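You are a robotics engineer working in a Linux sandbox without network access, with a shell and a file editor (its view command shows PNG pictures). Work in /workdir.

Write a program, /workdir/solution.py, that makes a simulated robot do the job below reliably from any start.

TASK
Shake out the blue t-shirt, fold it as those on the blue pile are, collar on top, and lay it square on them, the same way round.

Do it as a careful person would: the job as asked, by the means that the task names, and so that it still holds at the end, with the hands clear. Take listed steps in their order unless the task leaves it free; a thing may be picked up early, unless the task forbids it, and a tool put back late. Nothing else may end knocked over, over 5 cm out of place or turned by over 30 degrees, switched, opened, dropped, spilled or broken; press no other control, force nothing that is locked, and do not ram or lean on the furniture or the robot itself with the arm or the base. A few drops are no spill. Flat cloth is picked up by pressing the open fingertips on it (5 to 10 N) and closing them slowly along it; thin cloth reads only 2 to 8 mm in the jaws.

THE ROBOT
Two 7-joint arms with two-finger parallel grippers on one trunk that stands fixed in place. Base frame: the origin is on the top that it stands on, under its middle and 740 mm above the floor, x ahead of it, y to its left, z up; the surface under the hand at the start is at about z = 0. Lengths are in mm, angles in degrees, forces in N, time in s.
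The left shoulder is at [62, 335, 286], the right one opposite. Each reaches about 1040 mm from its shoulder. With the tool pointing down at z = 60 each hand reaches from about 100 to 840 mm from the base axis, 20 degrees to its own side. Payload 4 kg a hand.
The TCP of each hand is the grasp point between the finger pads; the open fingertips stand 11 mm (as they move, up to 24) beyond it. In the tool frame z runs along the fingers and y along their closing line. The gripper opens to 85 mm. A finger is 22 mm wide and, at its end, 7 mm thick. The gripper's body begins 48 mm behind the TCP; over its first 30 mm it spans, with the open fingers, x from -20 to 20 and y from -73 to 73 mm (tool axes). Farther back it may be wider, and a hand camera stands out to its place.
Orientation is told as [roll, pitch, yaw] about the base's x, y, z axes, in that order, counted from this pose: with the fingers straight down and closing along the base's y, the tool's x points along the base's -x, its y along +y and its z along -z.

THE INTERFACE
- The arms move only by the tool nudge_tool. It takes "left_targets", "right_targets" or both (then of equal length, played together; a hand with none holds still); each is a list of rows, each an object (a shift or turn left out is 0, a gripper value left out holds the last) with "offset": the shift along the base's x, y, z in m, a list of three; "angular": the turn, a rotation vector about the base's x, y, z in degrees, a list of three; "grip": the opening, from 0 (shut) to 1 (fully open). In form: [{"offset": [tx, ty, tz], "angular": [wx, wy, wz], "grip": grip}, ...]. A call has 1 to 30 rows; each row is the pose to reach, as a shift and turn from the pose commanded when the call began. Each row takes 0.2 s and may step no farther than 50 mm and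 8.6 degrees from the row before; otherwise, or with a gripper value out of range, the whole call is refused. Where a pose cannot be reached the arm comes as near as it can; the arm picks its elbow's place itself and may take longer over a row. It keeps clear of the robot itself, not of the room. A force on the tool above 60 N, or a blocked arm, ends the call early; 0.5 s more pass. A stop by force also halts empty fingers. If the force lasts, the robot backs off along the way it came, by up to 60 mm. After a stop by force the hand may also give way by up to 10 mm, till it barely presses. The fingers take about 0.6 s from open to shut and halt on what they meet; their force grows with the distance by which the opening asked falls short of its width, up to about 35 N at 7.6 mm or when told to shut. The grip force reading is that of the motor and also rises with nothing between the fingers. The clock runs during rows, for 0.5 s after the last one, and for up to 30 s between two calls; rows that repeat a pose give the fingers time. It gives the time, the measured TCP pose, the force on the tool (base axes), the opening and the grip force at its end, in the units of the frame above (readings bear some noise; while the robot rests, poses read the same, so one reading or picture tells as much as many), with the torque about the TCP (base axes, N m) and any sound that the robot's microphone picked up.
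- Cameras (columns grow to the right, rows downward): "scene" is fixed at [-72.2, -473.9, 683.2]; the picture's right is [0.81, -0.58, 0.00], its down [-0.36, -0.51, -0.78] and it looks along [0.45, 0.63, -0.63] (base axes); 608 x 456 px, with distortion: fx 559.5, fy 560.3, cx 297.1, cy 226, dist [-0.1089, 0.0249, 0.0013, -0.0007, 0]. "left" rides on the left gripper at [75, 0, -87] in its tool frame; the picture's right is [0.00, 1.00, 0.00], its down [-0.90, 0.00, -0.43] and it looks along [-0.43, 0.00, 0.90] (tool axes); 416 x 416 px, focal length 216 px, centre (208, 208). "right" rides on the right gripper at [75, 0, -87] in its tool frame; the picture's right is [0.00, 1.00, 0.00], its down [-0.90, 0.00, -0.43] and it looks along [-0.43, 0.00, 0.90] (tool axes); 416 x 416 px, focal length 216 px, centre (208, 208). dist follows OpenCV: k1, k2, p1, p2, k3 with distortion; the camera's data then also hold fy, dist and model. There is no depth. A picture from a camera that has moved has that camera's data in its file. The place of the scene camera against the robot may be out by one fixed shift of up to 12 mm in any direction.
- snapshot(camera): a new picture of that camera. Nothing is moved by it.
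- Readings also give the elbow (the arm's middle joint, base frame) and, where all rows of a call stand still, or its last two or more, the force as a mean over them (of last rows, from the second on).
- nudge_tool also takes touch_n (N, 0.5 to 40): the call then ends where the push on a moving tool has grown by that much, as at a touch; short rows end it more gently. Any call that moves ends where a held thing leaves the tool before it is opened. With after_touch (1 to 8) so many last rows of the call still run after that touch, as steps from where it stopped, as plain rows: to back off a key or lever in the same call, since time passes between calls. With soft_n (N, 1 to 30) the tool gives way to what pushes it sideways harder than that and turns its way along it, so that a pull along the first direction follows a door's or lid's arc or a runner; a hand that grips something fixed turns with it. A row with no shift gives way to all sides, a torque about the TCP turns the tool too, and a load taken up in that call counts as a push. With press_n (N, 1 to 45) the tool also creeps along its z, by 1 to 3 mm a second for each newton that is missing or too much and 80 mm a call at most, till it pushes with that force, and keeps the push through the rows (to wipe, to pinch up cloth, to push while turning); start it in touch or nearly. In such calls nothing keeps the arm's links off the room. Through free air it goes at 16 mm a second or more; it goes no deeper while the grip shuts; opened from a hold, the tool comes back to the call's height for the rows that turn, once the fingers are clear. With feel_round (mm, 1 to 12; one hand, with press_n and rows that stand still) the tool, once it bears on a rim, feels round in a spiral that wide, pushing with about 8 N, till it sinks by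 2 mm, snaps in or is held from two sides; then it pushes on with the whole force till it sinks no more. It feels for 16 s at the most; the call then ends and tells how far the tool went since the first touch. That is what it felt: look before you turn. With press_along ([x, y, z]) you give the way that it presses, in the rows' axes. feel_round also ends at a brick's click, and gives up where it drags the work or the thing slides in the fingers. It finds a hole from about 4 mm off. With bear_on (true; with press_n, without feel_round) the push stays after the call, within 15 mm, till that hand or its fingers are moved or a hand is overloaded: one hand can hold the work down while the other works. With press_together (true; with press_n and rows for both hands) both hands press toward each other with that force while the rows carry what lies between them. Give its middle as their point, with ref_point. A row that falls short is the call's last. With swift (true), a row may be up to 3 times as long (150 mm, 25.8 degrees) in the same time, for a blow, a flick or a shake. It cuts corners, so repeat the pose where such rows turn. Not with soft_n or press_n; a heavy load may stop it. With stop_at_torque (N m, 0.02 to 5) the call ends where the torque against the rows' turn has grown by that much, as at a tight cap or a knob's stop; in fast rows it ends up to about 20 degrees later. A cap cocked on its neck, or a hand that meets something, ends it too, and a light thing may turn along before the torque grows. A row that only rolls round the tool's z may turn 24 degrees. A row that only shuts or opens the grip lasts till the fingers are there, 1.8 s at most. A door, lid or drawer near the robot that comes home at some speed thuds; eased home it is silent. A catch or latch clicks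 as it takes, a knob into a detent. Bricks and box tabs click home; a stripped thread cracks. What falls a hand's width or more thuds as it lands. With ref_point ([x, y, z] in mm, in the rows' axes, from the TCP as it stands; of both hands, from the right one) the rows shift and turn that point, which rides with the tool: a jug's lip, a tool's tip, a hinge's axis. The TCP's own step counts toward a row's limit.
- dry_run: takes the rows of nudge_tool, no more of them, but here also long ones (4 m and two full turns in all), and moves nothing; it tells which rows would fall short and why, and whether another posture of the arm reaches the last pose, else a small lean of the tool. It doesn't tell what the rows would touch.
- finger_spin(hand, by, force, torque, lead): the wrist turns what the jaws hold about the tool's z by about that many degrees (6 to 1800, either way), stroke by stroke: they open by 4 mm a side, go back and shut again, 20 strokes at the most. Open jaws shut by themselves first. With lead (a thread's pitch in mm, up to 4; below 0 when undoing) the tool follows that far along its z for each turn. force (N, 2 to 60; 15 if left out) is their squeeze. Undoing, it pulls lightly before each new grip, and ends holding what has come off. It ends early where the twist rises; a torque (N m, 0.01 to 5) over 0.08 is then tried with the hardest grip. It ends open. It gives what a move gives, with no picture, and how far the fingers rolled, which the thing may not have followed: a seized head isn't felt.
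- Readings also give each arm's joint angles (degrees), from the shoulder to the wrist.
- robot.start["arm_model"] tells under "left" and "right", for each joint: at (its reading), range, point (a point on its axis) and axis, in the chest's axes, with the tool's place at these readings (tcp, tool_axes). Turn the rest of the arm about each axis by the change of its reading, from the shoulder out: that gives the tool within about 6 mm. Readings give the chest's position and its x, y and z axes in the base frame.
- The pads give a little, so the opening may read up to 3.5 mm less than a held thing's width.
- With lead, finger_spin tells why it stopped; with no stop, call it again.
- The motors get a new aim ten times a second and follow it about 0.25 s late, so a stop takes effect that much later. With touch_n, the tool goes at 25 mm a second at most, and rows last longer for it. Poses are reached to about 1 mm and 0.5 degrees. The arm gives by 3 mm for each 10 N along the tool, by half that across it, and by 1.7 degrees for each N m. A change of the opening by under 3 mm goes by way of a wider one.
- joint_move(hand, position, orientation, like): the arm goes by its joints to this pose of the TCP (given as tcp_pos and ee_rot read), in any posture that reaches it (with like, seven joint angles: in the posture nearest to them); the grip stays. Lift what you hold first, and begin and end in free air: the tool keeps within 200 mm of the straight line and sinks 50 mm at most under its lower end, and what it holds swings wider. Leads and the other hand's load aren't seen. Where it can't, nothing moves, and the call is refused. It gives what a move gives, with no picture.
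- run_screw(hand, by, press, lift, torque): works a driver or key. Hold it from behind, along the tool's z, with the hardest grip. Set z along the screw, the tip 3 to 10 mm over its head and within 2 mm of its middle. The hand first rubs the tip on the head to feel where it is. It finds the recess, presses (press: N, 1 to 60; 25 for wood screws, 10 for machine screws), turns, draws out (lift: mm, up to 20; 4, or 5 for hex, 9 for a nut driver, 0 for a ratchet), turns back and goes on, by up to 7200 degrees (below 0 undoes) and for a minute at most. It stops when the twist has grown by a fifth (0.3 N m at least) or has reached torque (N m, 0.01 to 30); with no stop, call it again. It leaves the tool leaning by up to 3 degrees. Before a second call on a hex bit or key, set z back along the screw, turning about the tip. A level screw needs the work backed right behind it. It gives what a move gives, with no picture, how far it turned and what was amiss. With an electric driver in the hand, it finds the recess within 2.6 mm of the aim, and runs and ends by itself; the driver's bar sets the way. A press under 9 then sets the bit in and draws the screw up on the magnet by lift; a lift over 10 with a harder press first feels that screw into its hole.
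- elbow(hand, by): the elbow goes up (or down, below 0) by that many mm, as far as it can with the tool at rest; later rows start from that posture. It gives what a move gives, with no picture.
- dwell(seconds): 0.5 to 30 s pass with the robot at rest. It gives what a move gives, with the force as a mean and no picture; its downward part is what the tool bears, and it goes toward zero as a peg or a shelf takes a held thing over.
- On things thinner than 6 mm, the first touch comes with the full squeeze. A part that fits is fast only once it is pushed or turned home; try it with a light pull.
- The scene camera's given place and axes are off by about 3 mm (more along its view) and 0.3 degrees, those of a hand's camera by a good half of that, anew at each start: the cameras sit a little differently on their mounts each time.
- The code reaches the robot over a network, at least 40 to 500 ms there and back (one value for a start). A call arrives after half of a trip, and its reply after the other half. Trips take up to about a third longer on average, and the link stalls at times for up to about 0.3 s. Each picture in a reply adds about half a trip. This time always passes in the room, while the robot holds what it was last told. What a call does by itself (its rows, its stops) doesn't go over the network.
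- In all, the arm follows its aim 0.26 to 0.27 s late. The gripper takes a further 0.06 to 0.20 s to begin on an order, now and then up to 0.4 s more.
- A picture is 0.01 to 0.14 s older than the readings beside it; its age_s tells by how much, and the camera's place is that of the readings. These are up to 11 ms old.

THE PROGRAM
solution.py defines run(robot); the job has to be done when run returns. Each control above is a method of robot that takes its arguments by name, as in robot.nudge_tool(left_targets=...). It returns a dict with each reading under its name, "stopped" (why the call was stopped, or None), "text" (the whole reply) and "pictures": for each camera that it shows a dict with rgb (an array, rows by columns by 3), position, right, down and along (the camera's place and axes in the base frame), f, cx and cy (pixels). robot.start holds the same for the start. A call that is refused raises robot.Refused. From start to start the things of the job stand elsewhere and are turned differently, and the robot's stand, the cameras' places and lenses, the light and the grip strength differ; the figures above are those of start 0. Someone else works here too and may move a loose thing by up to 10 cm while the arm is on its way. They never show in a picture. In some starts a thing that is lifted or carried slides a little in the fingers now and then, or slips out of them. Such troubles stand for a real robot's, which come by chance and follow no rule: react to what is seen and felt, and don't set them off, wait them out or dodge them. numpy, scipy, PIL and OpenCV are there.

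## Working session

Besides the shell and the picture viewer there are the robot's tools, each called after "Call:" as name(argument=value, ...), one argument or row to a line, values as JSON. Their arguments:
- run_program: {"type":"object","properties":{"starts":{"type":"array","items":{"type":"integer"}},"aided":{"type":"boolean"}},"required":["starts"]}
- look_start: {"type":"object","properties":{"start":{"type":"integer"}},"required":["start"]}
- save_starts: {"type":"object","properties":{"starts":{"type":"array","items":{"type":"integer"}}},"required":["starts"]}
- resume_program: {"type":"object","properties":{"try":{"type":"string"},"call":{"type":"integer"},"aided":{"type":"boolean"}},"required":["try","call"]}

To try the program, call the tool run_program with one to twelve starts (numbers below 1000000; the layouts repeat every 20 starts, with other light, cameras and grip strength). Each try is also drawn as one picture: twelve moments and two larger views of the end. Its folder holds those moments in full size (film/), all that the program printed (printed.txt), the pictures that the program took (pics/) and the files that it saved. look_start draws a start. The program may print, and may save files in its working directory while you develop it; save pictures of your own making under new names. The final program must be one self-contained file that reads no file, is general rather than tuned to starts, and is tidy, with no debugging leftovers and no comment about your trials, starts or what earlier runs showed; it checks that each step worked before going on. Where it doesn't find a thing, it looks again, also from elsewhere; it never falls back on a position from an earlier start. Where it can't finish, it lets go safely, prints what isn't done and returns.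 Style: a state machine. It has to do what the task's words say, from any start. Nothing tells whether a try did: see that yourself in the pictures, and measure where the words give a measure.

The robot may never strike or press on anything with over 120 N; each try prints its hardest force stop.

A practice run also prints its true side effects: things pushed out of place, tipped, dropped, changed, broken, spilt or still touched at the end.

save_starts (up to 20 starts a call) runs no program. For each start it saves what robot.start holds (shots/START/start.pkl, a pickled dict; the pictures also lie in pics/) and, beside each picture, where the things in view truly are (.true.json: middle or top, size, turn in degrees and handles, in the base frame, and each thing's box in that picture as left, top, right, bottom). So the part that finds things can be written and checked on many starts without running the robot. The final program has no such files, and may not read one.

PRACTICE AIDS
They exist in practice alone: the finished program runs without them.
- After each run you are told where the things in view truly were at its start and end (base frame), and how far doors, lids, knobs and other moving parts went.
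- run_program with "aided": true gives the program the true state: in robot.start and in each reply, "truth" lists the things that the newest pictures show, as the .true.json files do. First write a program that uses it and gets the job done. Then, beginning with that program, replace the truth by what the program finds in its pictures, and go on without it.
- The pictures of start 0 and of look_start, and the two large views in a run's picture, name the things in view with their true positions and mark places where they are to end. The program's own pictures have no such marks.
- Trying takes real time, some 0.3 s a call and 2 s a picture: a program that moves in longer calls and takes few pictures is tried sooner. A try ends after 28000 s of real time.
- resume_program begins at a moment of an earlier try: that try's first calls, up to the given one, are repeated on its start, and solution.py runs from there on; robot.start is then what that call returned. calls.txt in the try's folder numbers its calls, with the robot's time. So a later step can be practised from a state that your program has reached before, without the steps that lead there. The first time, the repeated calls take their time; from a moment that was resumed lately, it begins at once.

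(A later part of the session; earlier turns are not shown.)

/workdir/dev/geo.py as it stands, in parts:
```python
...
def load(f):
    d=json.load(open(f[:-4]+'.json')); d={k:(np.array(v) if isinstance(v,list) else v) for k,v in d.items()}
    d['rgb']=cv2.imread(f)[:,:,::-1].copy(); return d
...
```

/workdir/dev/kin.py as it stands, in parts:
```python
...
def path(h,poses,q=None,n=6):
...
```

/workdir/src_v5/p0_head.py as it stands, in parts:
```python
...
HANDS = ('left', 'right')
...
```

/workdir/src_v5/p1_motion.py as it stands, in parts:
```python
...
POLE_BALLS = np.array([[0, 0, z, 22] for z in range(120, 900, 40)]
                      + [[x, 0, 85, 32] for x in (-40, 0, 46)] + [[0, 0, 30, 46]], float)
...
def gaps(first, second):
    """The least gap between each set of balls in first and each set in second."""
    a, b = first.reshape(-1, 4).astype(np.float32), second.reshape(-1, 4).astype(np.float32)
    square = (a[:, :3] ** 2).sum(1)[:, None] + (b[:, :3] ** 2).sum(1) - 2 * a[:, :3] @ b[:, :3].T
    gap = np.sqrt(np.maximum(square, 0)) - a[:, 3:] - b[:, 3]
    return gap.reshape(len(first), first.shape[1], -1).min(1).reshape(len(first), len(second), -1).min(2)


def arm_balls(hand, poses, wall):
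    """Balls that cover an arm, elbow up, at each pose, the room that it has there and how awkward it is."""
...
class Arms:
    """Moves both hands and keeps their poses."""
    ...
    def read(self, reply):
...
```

View /tmp/a.jpg

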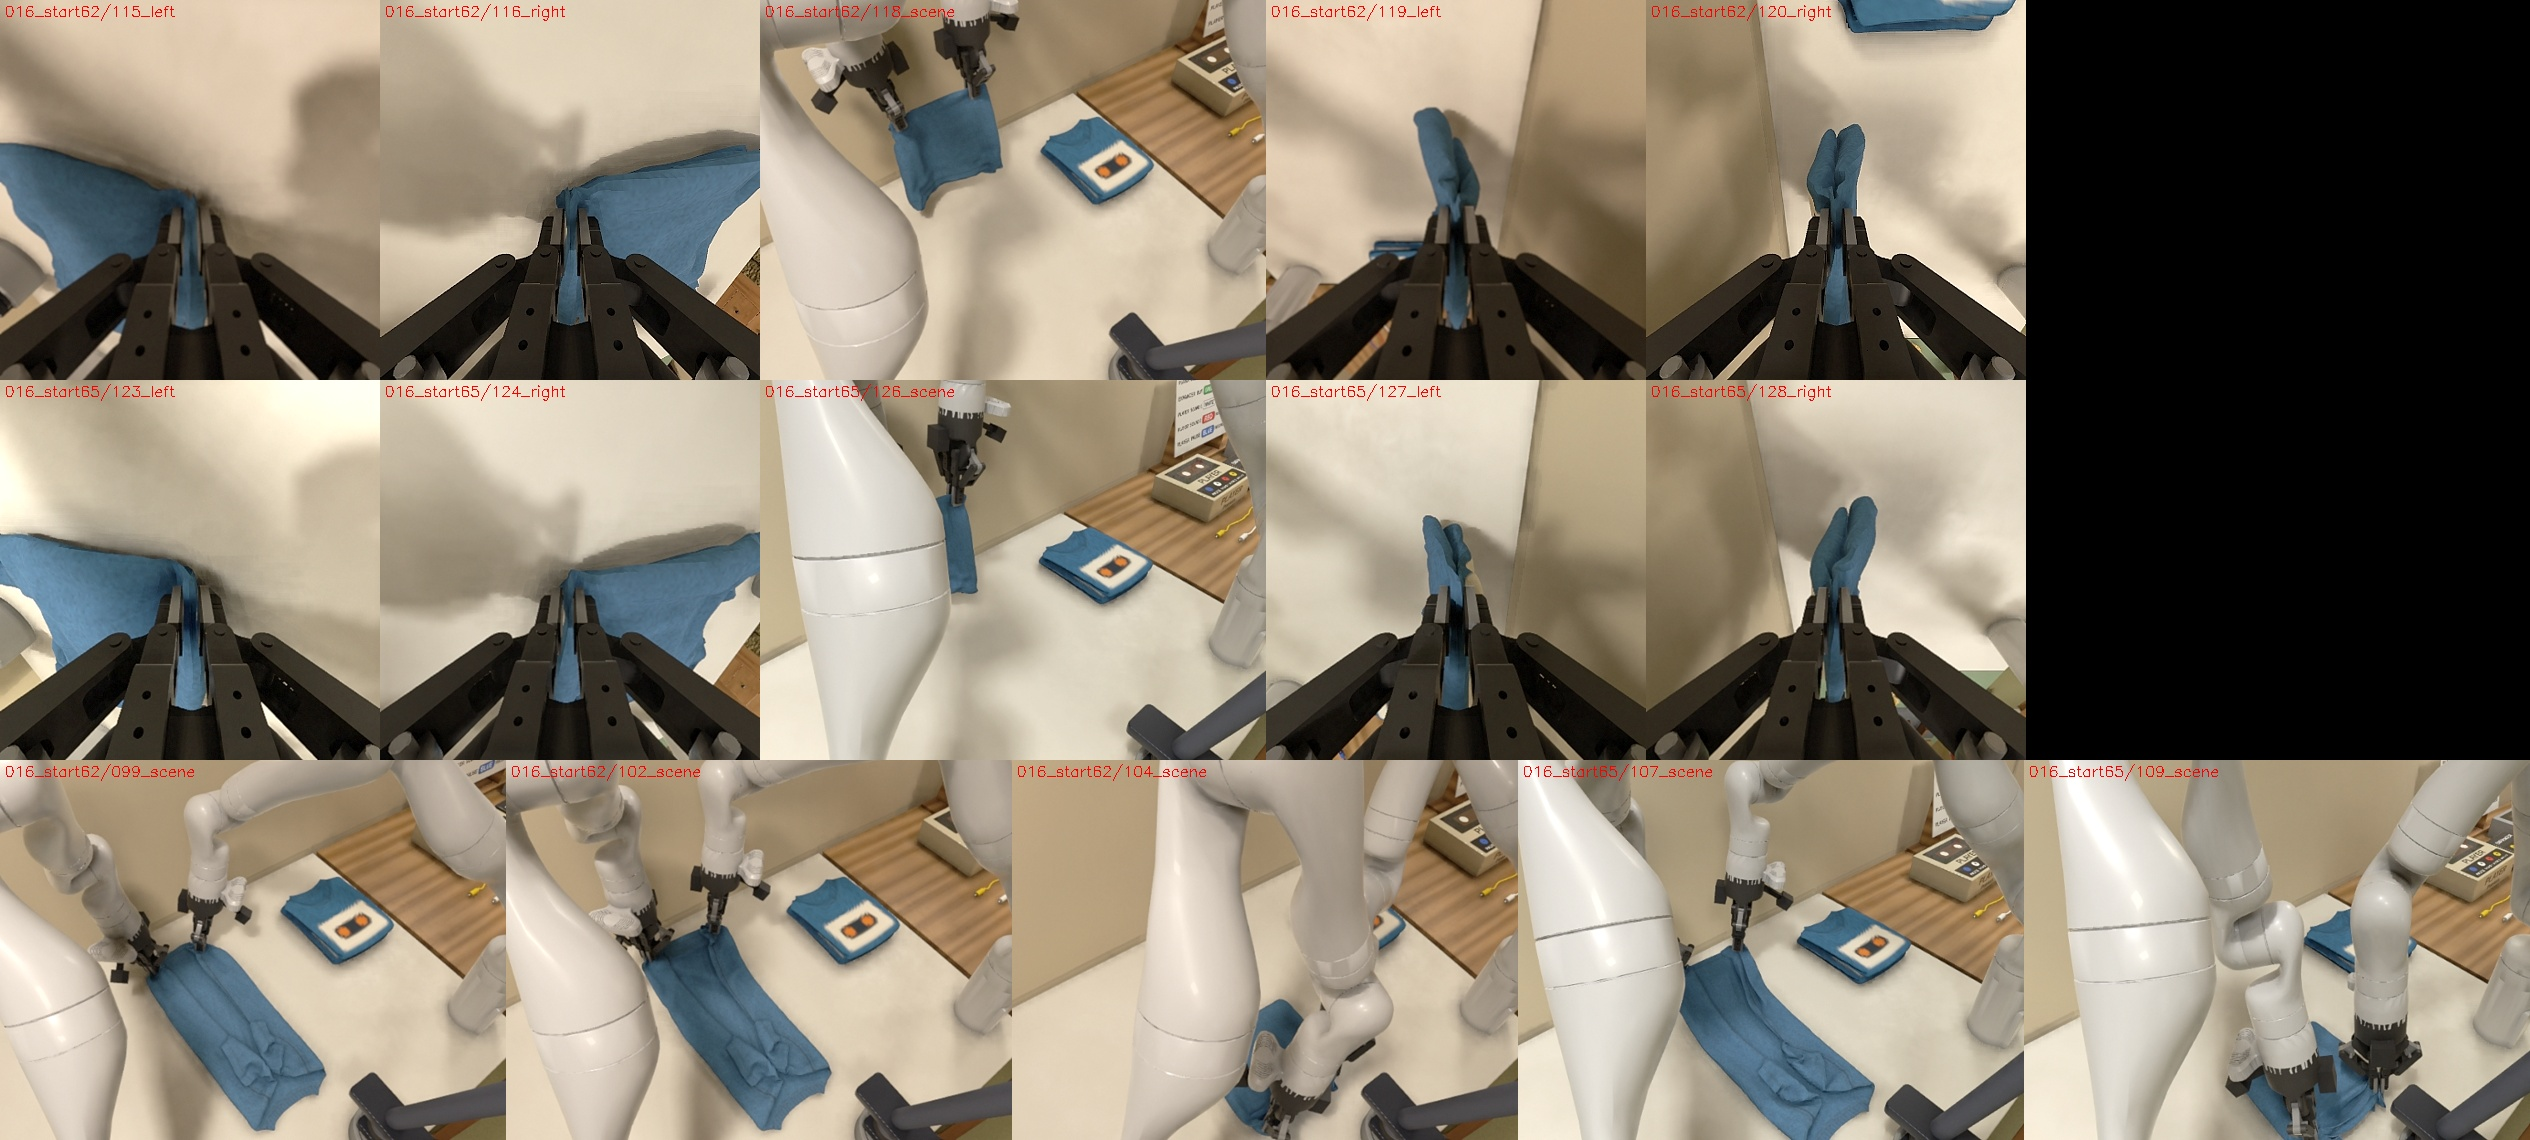

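```bash
cd /workdir; for k in 62 64; do echo "--- $k"; tac runs/016_start$k/log.txt | sed '/NOTE carry/q' | tac | grep -v "!!" | cut -c1-330; done; cat dev/kin.py; python - <<'E'
exec(''.join(open(f'/workdir/src/{f}.py').read() for f in ('p0_head','p1_motion')))
class R: start={'left_tcp_pos':np.array([114,122,60.]),'left_ee_rot':[-14,0,-137],'right_tcp_pos':np.array([101,-28,62.]),'right_ee_rot':[6,-18,132]}
A=Arms(R); A.pose['left'][5]%=360; A.pose['right'][5]-=360
B={h:arm_balls(h,A.pose[h][None],575) for h in HANDS}
print(A.pose,[B[h][1] for h in HANDS],gaps(B['left'][0],B['right'][0]),gaps(B['right'][0],POLE_BALLS[None]))
print(B['right'][0][0,:14].round())
E
ls runs/016_start60/film runs/016_start60/pics | tr '\n' ' ' | cut -c1-1200
```

```text
--- 62
NOTE carry {'bite': 24, 'jaws': 31, 'tilt': 0, 'sweep': False, 'mig': 22} folds [-300. -300.] total 204
PINCH cost 20.7 {'left': [317.0, 144.0, 12.0, 0.0, 14.0, 90.0], 'right': [317.0, -14.0, 12.0, 0.0, -21.0, -90.0]}
142 [place] nudge17 t=376.8 w=17 c=1.0 | L 316 150 38 r 0 14 90 F -0 0 -0 o=30.9 q 8 33 -19 137 -23 6 89 | R 318 -22 40 r 0 21 -90 F -0 -0 -0 o=30.5 q 26 36 -15 129 -70 8 122
143 [place] nudge15P t=380.4 w=65 c=0.0 | L 322 149 30 r 0 14 90 F -2 -0 7 o=6.1 q 7 35 -19 136 -22 5 89 | R 324 -22 32 r -0 21 -90 F -2 -0 6 o=3.9 q 24 38 -16 128 -70 8 123
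WAY [{'left': [414.0, 144.0, 277.0, 0.0, 20.0, 90.0], 'right': [414.0, -14.0, 277.0, 0.0, -20.0, -90.0]}, {'left': [514.0, -176.0, 228.0, 0.0, 20.0, 92.0], 'right': [519.0, -334.0, 228.0, 0.0, -20.0, -88.0]}, {'left': [439.0, -179.0, 184.0, 0.0, 20.0, 92.0], 'right': [445.0, -337.0, 184.0, 0.0, -20.0, -88.0]}, {'left': [327.0, -
147 [place] nudge22 t=386.3 w=67 c=0.0 | L 515 -168 297 r 1 20 92 F 1 -0 -0 o=5.7 q 33 44 -21 48 1 75 42 | R 521 -341 296 r 1 20 -88 F 0 -0 -1 o=2.1 q 5 26 30 82 -31 85 121
151 [place] nudge20 t=391.6 w=53 c=0.0 | L 314 -176 80 r -9 20 91 F 1 -0 0 o=5.1 q 61 38 -3 105 6 15 19 | R 323 -349 82 r 1 20 -88 F 1 -0 0 o=2.1 q -6 26 26 135 -46 42 162
154 [place] nudge10 t=395.3 w=32 c=0.0 | L 307 -162 216 r -9 20 91 F -0 0 0 o=30.5 q 58 24 -7 99 5 35 20 | R 323 -361 220 r 1 20 -88 F -0 1 -0 o=29.9 q 0 6 31 122 -23 64 135
== check
155 [check] nudge14 t=399.5 w=4 c=0.0 | L 315 56 479 r -0 0 -0 F -1 0 -0 o=85.2 q 33 11 -18 63 3 106 130 | R 314 -299 477 r -0 -0 -0 F 0 0 0 o=85.2 q 25 -7 15 82 2 105 170
LOOK 13 call 157 CHECK [([-1.0, -1.0], -1.3)] over 39 the shirt does not lie square on the pile
== take_back
PINCH cost 0.2 {'right': [407.0, -204.0, 56.0, 0.0, 0.0, -88.0]}
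158 [take_back] nudge16 t=404.3 w=8 c=0.6 | L 390 491 351 r 0 0 50 F 1 -0 0 o=50.3 q -10 8 19 91 -2 82 159 | R 407 -204 83 r -0 0 -88 F 0 -0 -0 o=50.1 q 27 28 10 119 -9 33 81
159 [take_back] nudge15P t=408.0 w=64 c=0.0 | L 390 491 351 r 0 0 50 F -1 -0 0 o=50.3 q -10 8 19 91 -2 82 159 | R 401 -204 74 r 0 0 -88 F 1 -0 6 o=7.3 q 27 29 9 121 -9 31 81
160 [take_back] nudge8 t=410.3 w=40 c=0.0 | L 390 491 351 r 0 0 50 F -0 0 0 o=50.3 q -10 7 19 91 -2 82 159 | R 399 -206 421 r -0 0 -88 F -0 0 -1 o=6.9 q 28 6 10 79 -1 95 74
LIMIT
--- 64
NOTE carry {'bite': 32, 'jaws': 46, 'tilt': 9, 'sweep': True, 'mig': 15} folds [-288. -288.] total 208
PINCH cost 134.9 {'left': [297.0, 142.0, 12.0, -9.0, -7.0, 270.0], 'right': [297.0, -26.0, 12.0, -9.0, -7.0, -270.0]}
162 [place] nudge23 t=442.4 w=4 c=0.7 | L 294 154 281 r -6 4 159 F 0 -0 -0 o=45.9 q 37 -1 -7 113 7 66 -25 | R 271 -120 259 r -2 7 -159 F 0 0 0 o=46.4 q -6 -2 -49 118 -1 57 -22
163 [place] nudge19 t=447.0 w=5 c=0.0 | L 294 138 38 r 9 7 -89 F 1 -0 0 o=45.9 q 61 31 14 135 16 15 -154 | R 294 -28 41 r -9 -7 90 F 0 -1 1 o=46.4 q 56 32 2 129 18 8 -162
164 [place] nudge15P t=450.7 w=49 c=0.0 | L 316 137 31 r 9 7 -90 F -2 -1 7 o=8.8 q 58 33 13 132 16 14 -152 | R 316 -27 30 r -9 -7 91 F -1 2 4 o=8.4 q 52 34 1 128 18 7 -159
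WAY [{'left': [410.0, 142.0, 284.0, 0.0, 0.0, 270.0], 'right': [410.0, -26.0, 284.0, 0.0, -10.0, -270.0]}, {'left': [521.0, -274.0, 236.0, -10.0, 20.0, 271.0], 'right': [525.0, -442.0, 236.0, 0.0, -10.0, -269.0]}, {'left': [443.0, -276.0, 189.0, -10.0, 10.0, 271.0], 'right': [447.0, -443.0, 189.0, 0.0, -10.0, -269.0]}, {'left': 
168 [place] nudge26 t=457.7 w=68 c=0.0 | L 518 -267 303 r 10 -20 -90 F 0 -2 -1 o=7.9 q 49 52 -7 31 1 76 -143 | R 523 -449 304 r -0 -10 91 F 0 2 0 o=8.4 q -27 27 -11 74 -4 83 -71
172 [place] nudge19 t=463.4 w=57 c=0.0 | L 314 -278 82 r 10 -1 -89 F 0 -0 1 o=7.9 q 72 57 2 58 10 62 -167 | R 324 -449 83 r -0 -10 92 F 0 1 0 o=8.4 q -42 25 -11 129 -7 32 -50
175 [place] nudge10 t=467.1 w=30 c=0.0 | L 306 -275 222 r 10 -1 -89 F -1 -0 1 o=30.2 q 72 50 0 46 9 81 -165 | R 322 -456 223 r -1 -10 92 F -1 -0 0 o=30.4 q -43 8 -10 116 -8 62 -50
== check
176 [check] nudge22 t=472.3 w=4 c=0.0 | L 310 -91 368 r -4 2 118 F -0 0 -1 o=84.6 q 41 26 -36 66 20 90 -12 | R 321 -364 367 r -2 4 -117 F 0 0 0 o=84.7 q -36 -6 -20 101 -6 86 80
177 [check] nudge17 t=476.6 w=3 c=0.0 | L 315 56 478 r -0 -0 0 F 0 -1 0 o=84.6 q 4 20 -69 63 19 108 114 | R 313 -295 478 r -0 0 0 F 0 -0 -0 o=84.7 q -14 -6 -18 80 -2 106 176
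LOOK 14 call 179 CHECK [([-4.0, 13.0], 2.6)] over 25 None
== take_back
PINCH cost 0.2 {'right': [411.0, -305.0, 56.0, 0.0, 0.0, -89.0]}
180 [take_back] nudge16 t=481.7 w=8 c=0.4 | L 391 490 350 r 0 0 50 F -0 -1 0 o=50.1 q -65 13 -49 89 10 83 146 | R 411 -308 83 r -0 0 -89 F 0 1 1 o=50.1 q -7 28 -13 122 12 32 76
181 [take_back] nudge15P t=485.5 w=51 c=0.0 | L 391 490 350 r 0 0 50 F -1 1 0 o=50.1 q -65 13 -49 89 10 83 146 | R 406 -307 74 r 0 0 -89 F 2 -0 7 o=6.8 q -6 28 -12 123 12 29 75
182 [take_back] nudge8 t=487.8 w=33 c=0.0 | L 391 490 350 r 0 0 50 F 1 -0 0 o=50.1 q -65 13 -49 89 10 83 146 | R 401 -306 419 r -0 0 -89 F 1 0 -2 o=6.5 q -12 5 -18 81 1 94 86
LIMIT
import pickle,numpy as np
from scipy.spatial.transform import Rotation as Rot
M=pickle.load(open('/workdir/shots/0/start.pkl','rb'))['arm_model']
HOME=np.diag([-1.,1,-1]); CH=np.array([0,0,285.8])
def rot(r=0,p=0,y=0): return Rot.from_euler('xyz',[r,p,y],degrees=True)
def rod(a,t):
    K=np.array([[0,-a[2],a[1]],[a[2],0,-a[0]],[-a[1],a[0],0]]); return np.eye(3)+np.sin(t)*K+(1-np.cos(t))*K@K
def fk(h,q):
    m=M[h]; R=np.eye(3); t=np.zeros(3); P=[];A=[]
    for i in range(7):
        p=R@m['point'][i]+t; a=R@m['axis'][i]; a/=np.linalg.norm(a); P.append(p+CH);A.append(a)
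        D=rod(a,np.radians(q[i]-m['at'][i])); R=D@R; t=D@(t-p)+p
    return R@m['tcp']+t+CH, R@np.array(m['tool_axes']).T, np.array(P),np.array(A)
def ik(h,p,r,q0=None,it=80,pref=0.03):
    m=M[h]; q=np.array(m['at'] if q0 is None else q0,float); lo,hi=np.array(m['range']).T
    Rt=r.as_matrix()@HOME
    for _ in range(it):
        x,R,P,A=fk(h,q)
        e=np.r_[(p-x)/300,Rot.from_matrix(Rt@R.T).as_rotvec()]
        J=np.vstack([np.cross(A,x-P).T/300,A.T])
        n=np.linalg.norm(e); e=e*min(1,.3/max(n,1e-9))
        w=np.ones(7)
        for k in range(3):
            Jw=J*w; Ji=Jw.T@np.linalg.inv(Jw@Jw.T+1e-4*np.eye(6))
            u=(q-(lo+hi)/2)/((hi-lo)/2)
            g=-pref*u**7*w
            dq=np.degrees(w*(Ji@e+(np.eye(7)-Ji@Jw)@g))
            b=((q+dq>hi)|(q+dq<lo))&(w>0)
            if not b.any(): break
            w[b]=0
        q=np.clip(q+dq,lo,hi)
        if n<2e-3 and _>15: break
    return q,n,P
def pointing(z,cam):
    """rotation with tool z along z and camera side toward cam"""
    z=np.array(z,float); z/=np.linalg.norm(z); x=np.array(cam,float); x-=z*(x@z); x/=np.linalg.norm(x)
    return Rot.from_matrix(np.c_[x,np.cross(z,x),z]@HOME)
def path(h,poses,q=None,n=6):
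    q=np.array(M[h]['at'] if q is None else q); out=[]
    for p,r in poses:
        x,R,_,_=fk(h,q); r0=Rot.from_matrix(R@HOME); d=(r*r0.inv()).as_rotvec(); worst=0
        for k in range(1,n+1):
            q,e,P=ik(h,x+(np.array(p)-x)*k/n,Rot.from_rotvec(d*k/n)*r0,q,40); worst=max(worst,e)
        out.append((q,worst,P))
    return out
{'left': array([110.20522227, 126.0694009 ,  37.6831983 ,   9.547977  ,
       -10.23895178, 223.        ]), 'right': array([  94.48364477,  -24.35580708,   40.24552983,   16.53255155,
         -9.24562967, -227.04884581])} [array([42.60887091]), array([14.0813942])] [[30.306183]] [[14.081394]]
[[  88.  -40.   64.   16.]
 [ 114.  -16.   60.   16.]
 [  89.  -59.  108.   28.]
 [ 138.  -12.  101.   28.]
 [ 105.  -61.  145.   36.]
 [ 145.  -22.  140.   36.]
 [ 138.  -49.  185.   44.]
 [ 180. -101.  127.   26.]
 [ 109.  -15.  205.   24.]
 [ 171. -109.  223.   26.]
 [ 202.  -79.  219.   26.]
 [ 152.  -57.  232.   46.]
 [ 169.  -66.  289.   48.]
 [ 189.  -77.  355.   58.]]
runs/016_start60/film: 00_0s.png 01_37s.png 02_66s.png 03_104s.png 04_138s.png 05_178s.png 06_229s.png 07_281s.png 08_351s.png 09_466s.png 10_583s.png 11_625s.png  runs/016_start60/pics: 000_left.json 000_left.png 000_right.json 000_right.png 000_scene.json 000_scene.png 002_left.json 002_left.png 003_right.json 003_right.png 016_right.json 016_right.png 029_left.json 029_left.png 044_left.json 044_left.png 045_right.json 045_right.png 060_left.json 060_left.png 061_right.json 061_right.png 075_left.json 075_left.png 076_right.json 076_right.png 086_left.json 086_left.png 087_right.json 087_right.png 094_left.json 094_left.png 095_right.json 095_right.png 100_scene.json 100_scene.png 103_scene.json 103_scene.png 120_left.json 120_left.png 121_right.json 121_right.png 130_right.json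 130_right.png 141_left.json 141_left.png 153_left.json 153_left.png 154_right.json 154_right.png 162_right.json 162_right.png 173_left.json 173_left.png 185_left.json 185_left.png 186_right.json 186_right.png 199_left.json 199_left.png 200_right.json 200_right.png 214_left.json 214_left.png 215_right.json 215_right.png 222_left.json 222_left.png 223_right.json 223_right.png 230_left.json 230_left.png 231
```

```bash
cd /workdir; python - <<'E'
import pickle,cv2,numpy as np,sys
sys.path.insert(0,'dev'); from big import top
ims=[]
for d,k in (('016_start64',10),('016_start69',2)):
    L=pickle.load(open(f'runs/{d}/look{k}.pkl','rb'))
    for z in (70,90):
      for p in L['pictures']:
        X,Y=np.meshgrid(np.arange(160,-40,-.5),np.arange(100,-100,-.5),indexing='ij')
        dd=np.stack([X,Y,0*X+z],-1)-np.array(p['position'])
        a=dd@np.array(p['along']); c=(dd@np.array(p['right']))/a*p['f']+p['cx']-.5; r=(dd@np.array(p['down']))/a*p['f']+p['cy']-.5
        im=cv2.remap(p['rgb'],c.astype('f4'),r.astype('f4'),cv2.INTER_CUBIC)[...,::-1].astype('f4')
        im=np.clip(255*(im/170)**.6,0,255).astype('u1').copy()
        for x in range(0,160,40):
            for y in range(-80,100,40): cv2.drawMarker(im,(int((100-y)*2),int((160-x)*2)),(0,0,255) if (x,y)!=(80,0) else (0,255,0),cv2.MARKER_CROSS,7)
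        cv2.putText(im,f'{d} z{z}',(4,16),0,.5,(0,0,255),1); ims.append(im)
cv2.imwrite('/tmp/a.jpg',np.vstack([np.hstack(ims[:4]),np.hstack(ims[4:])]))
E
```

```text
(no output)
```

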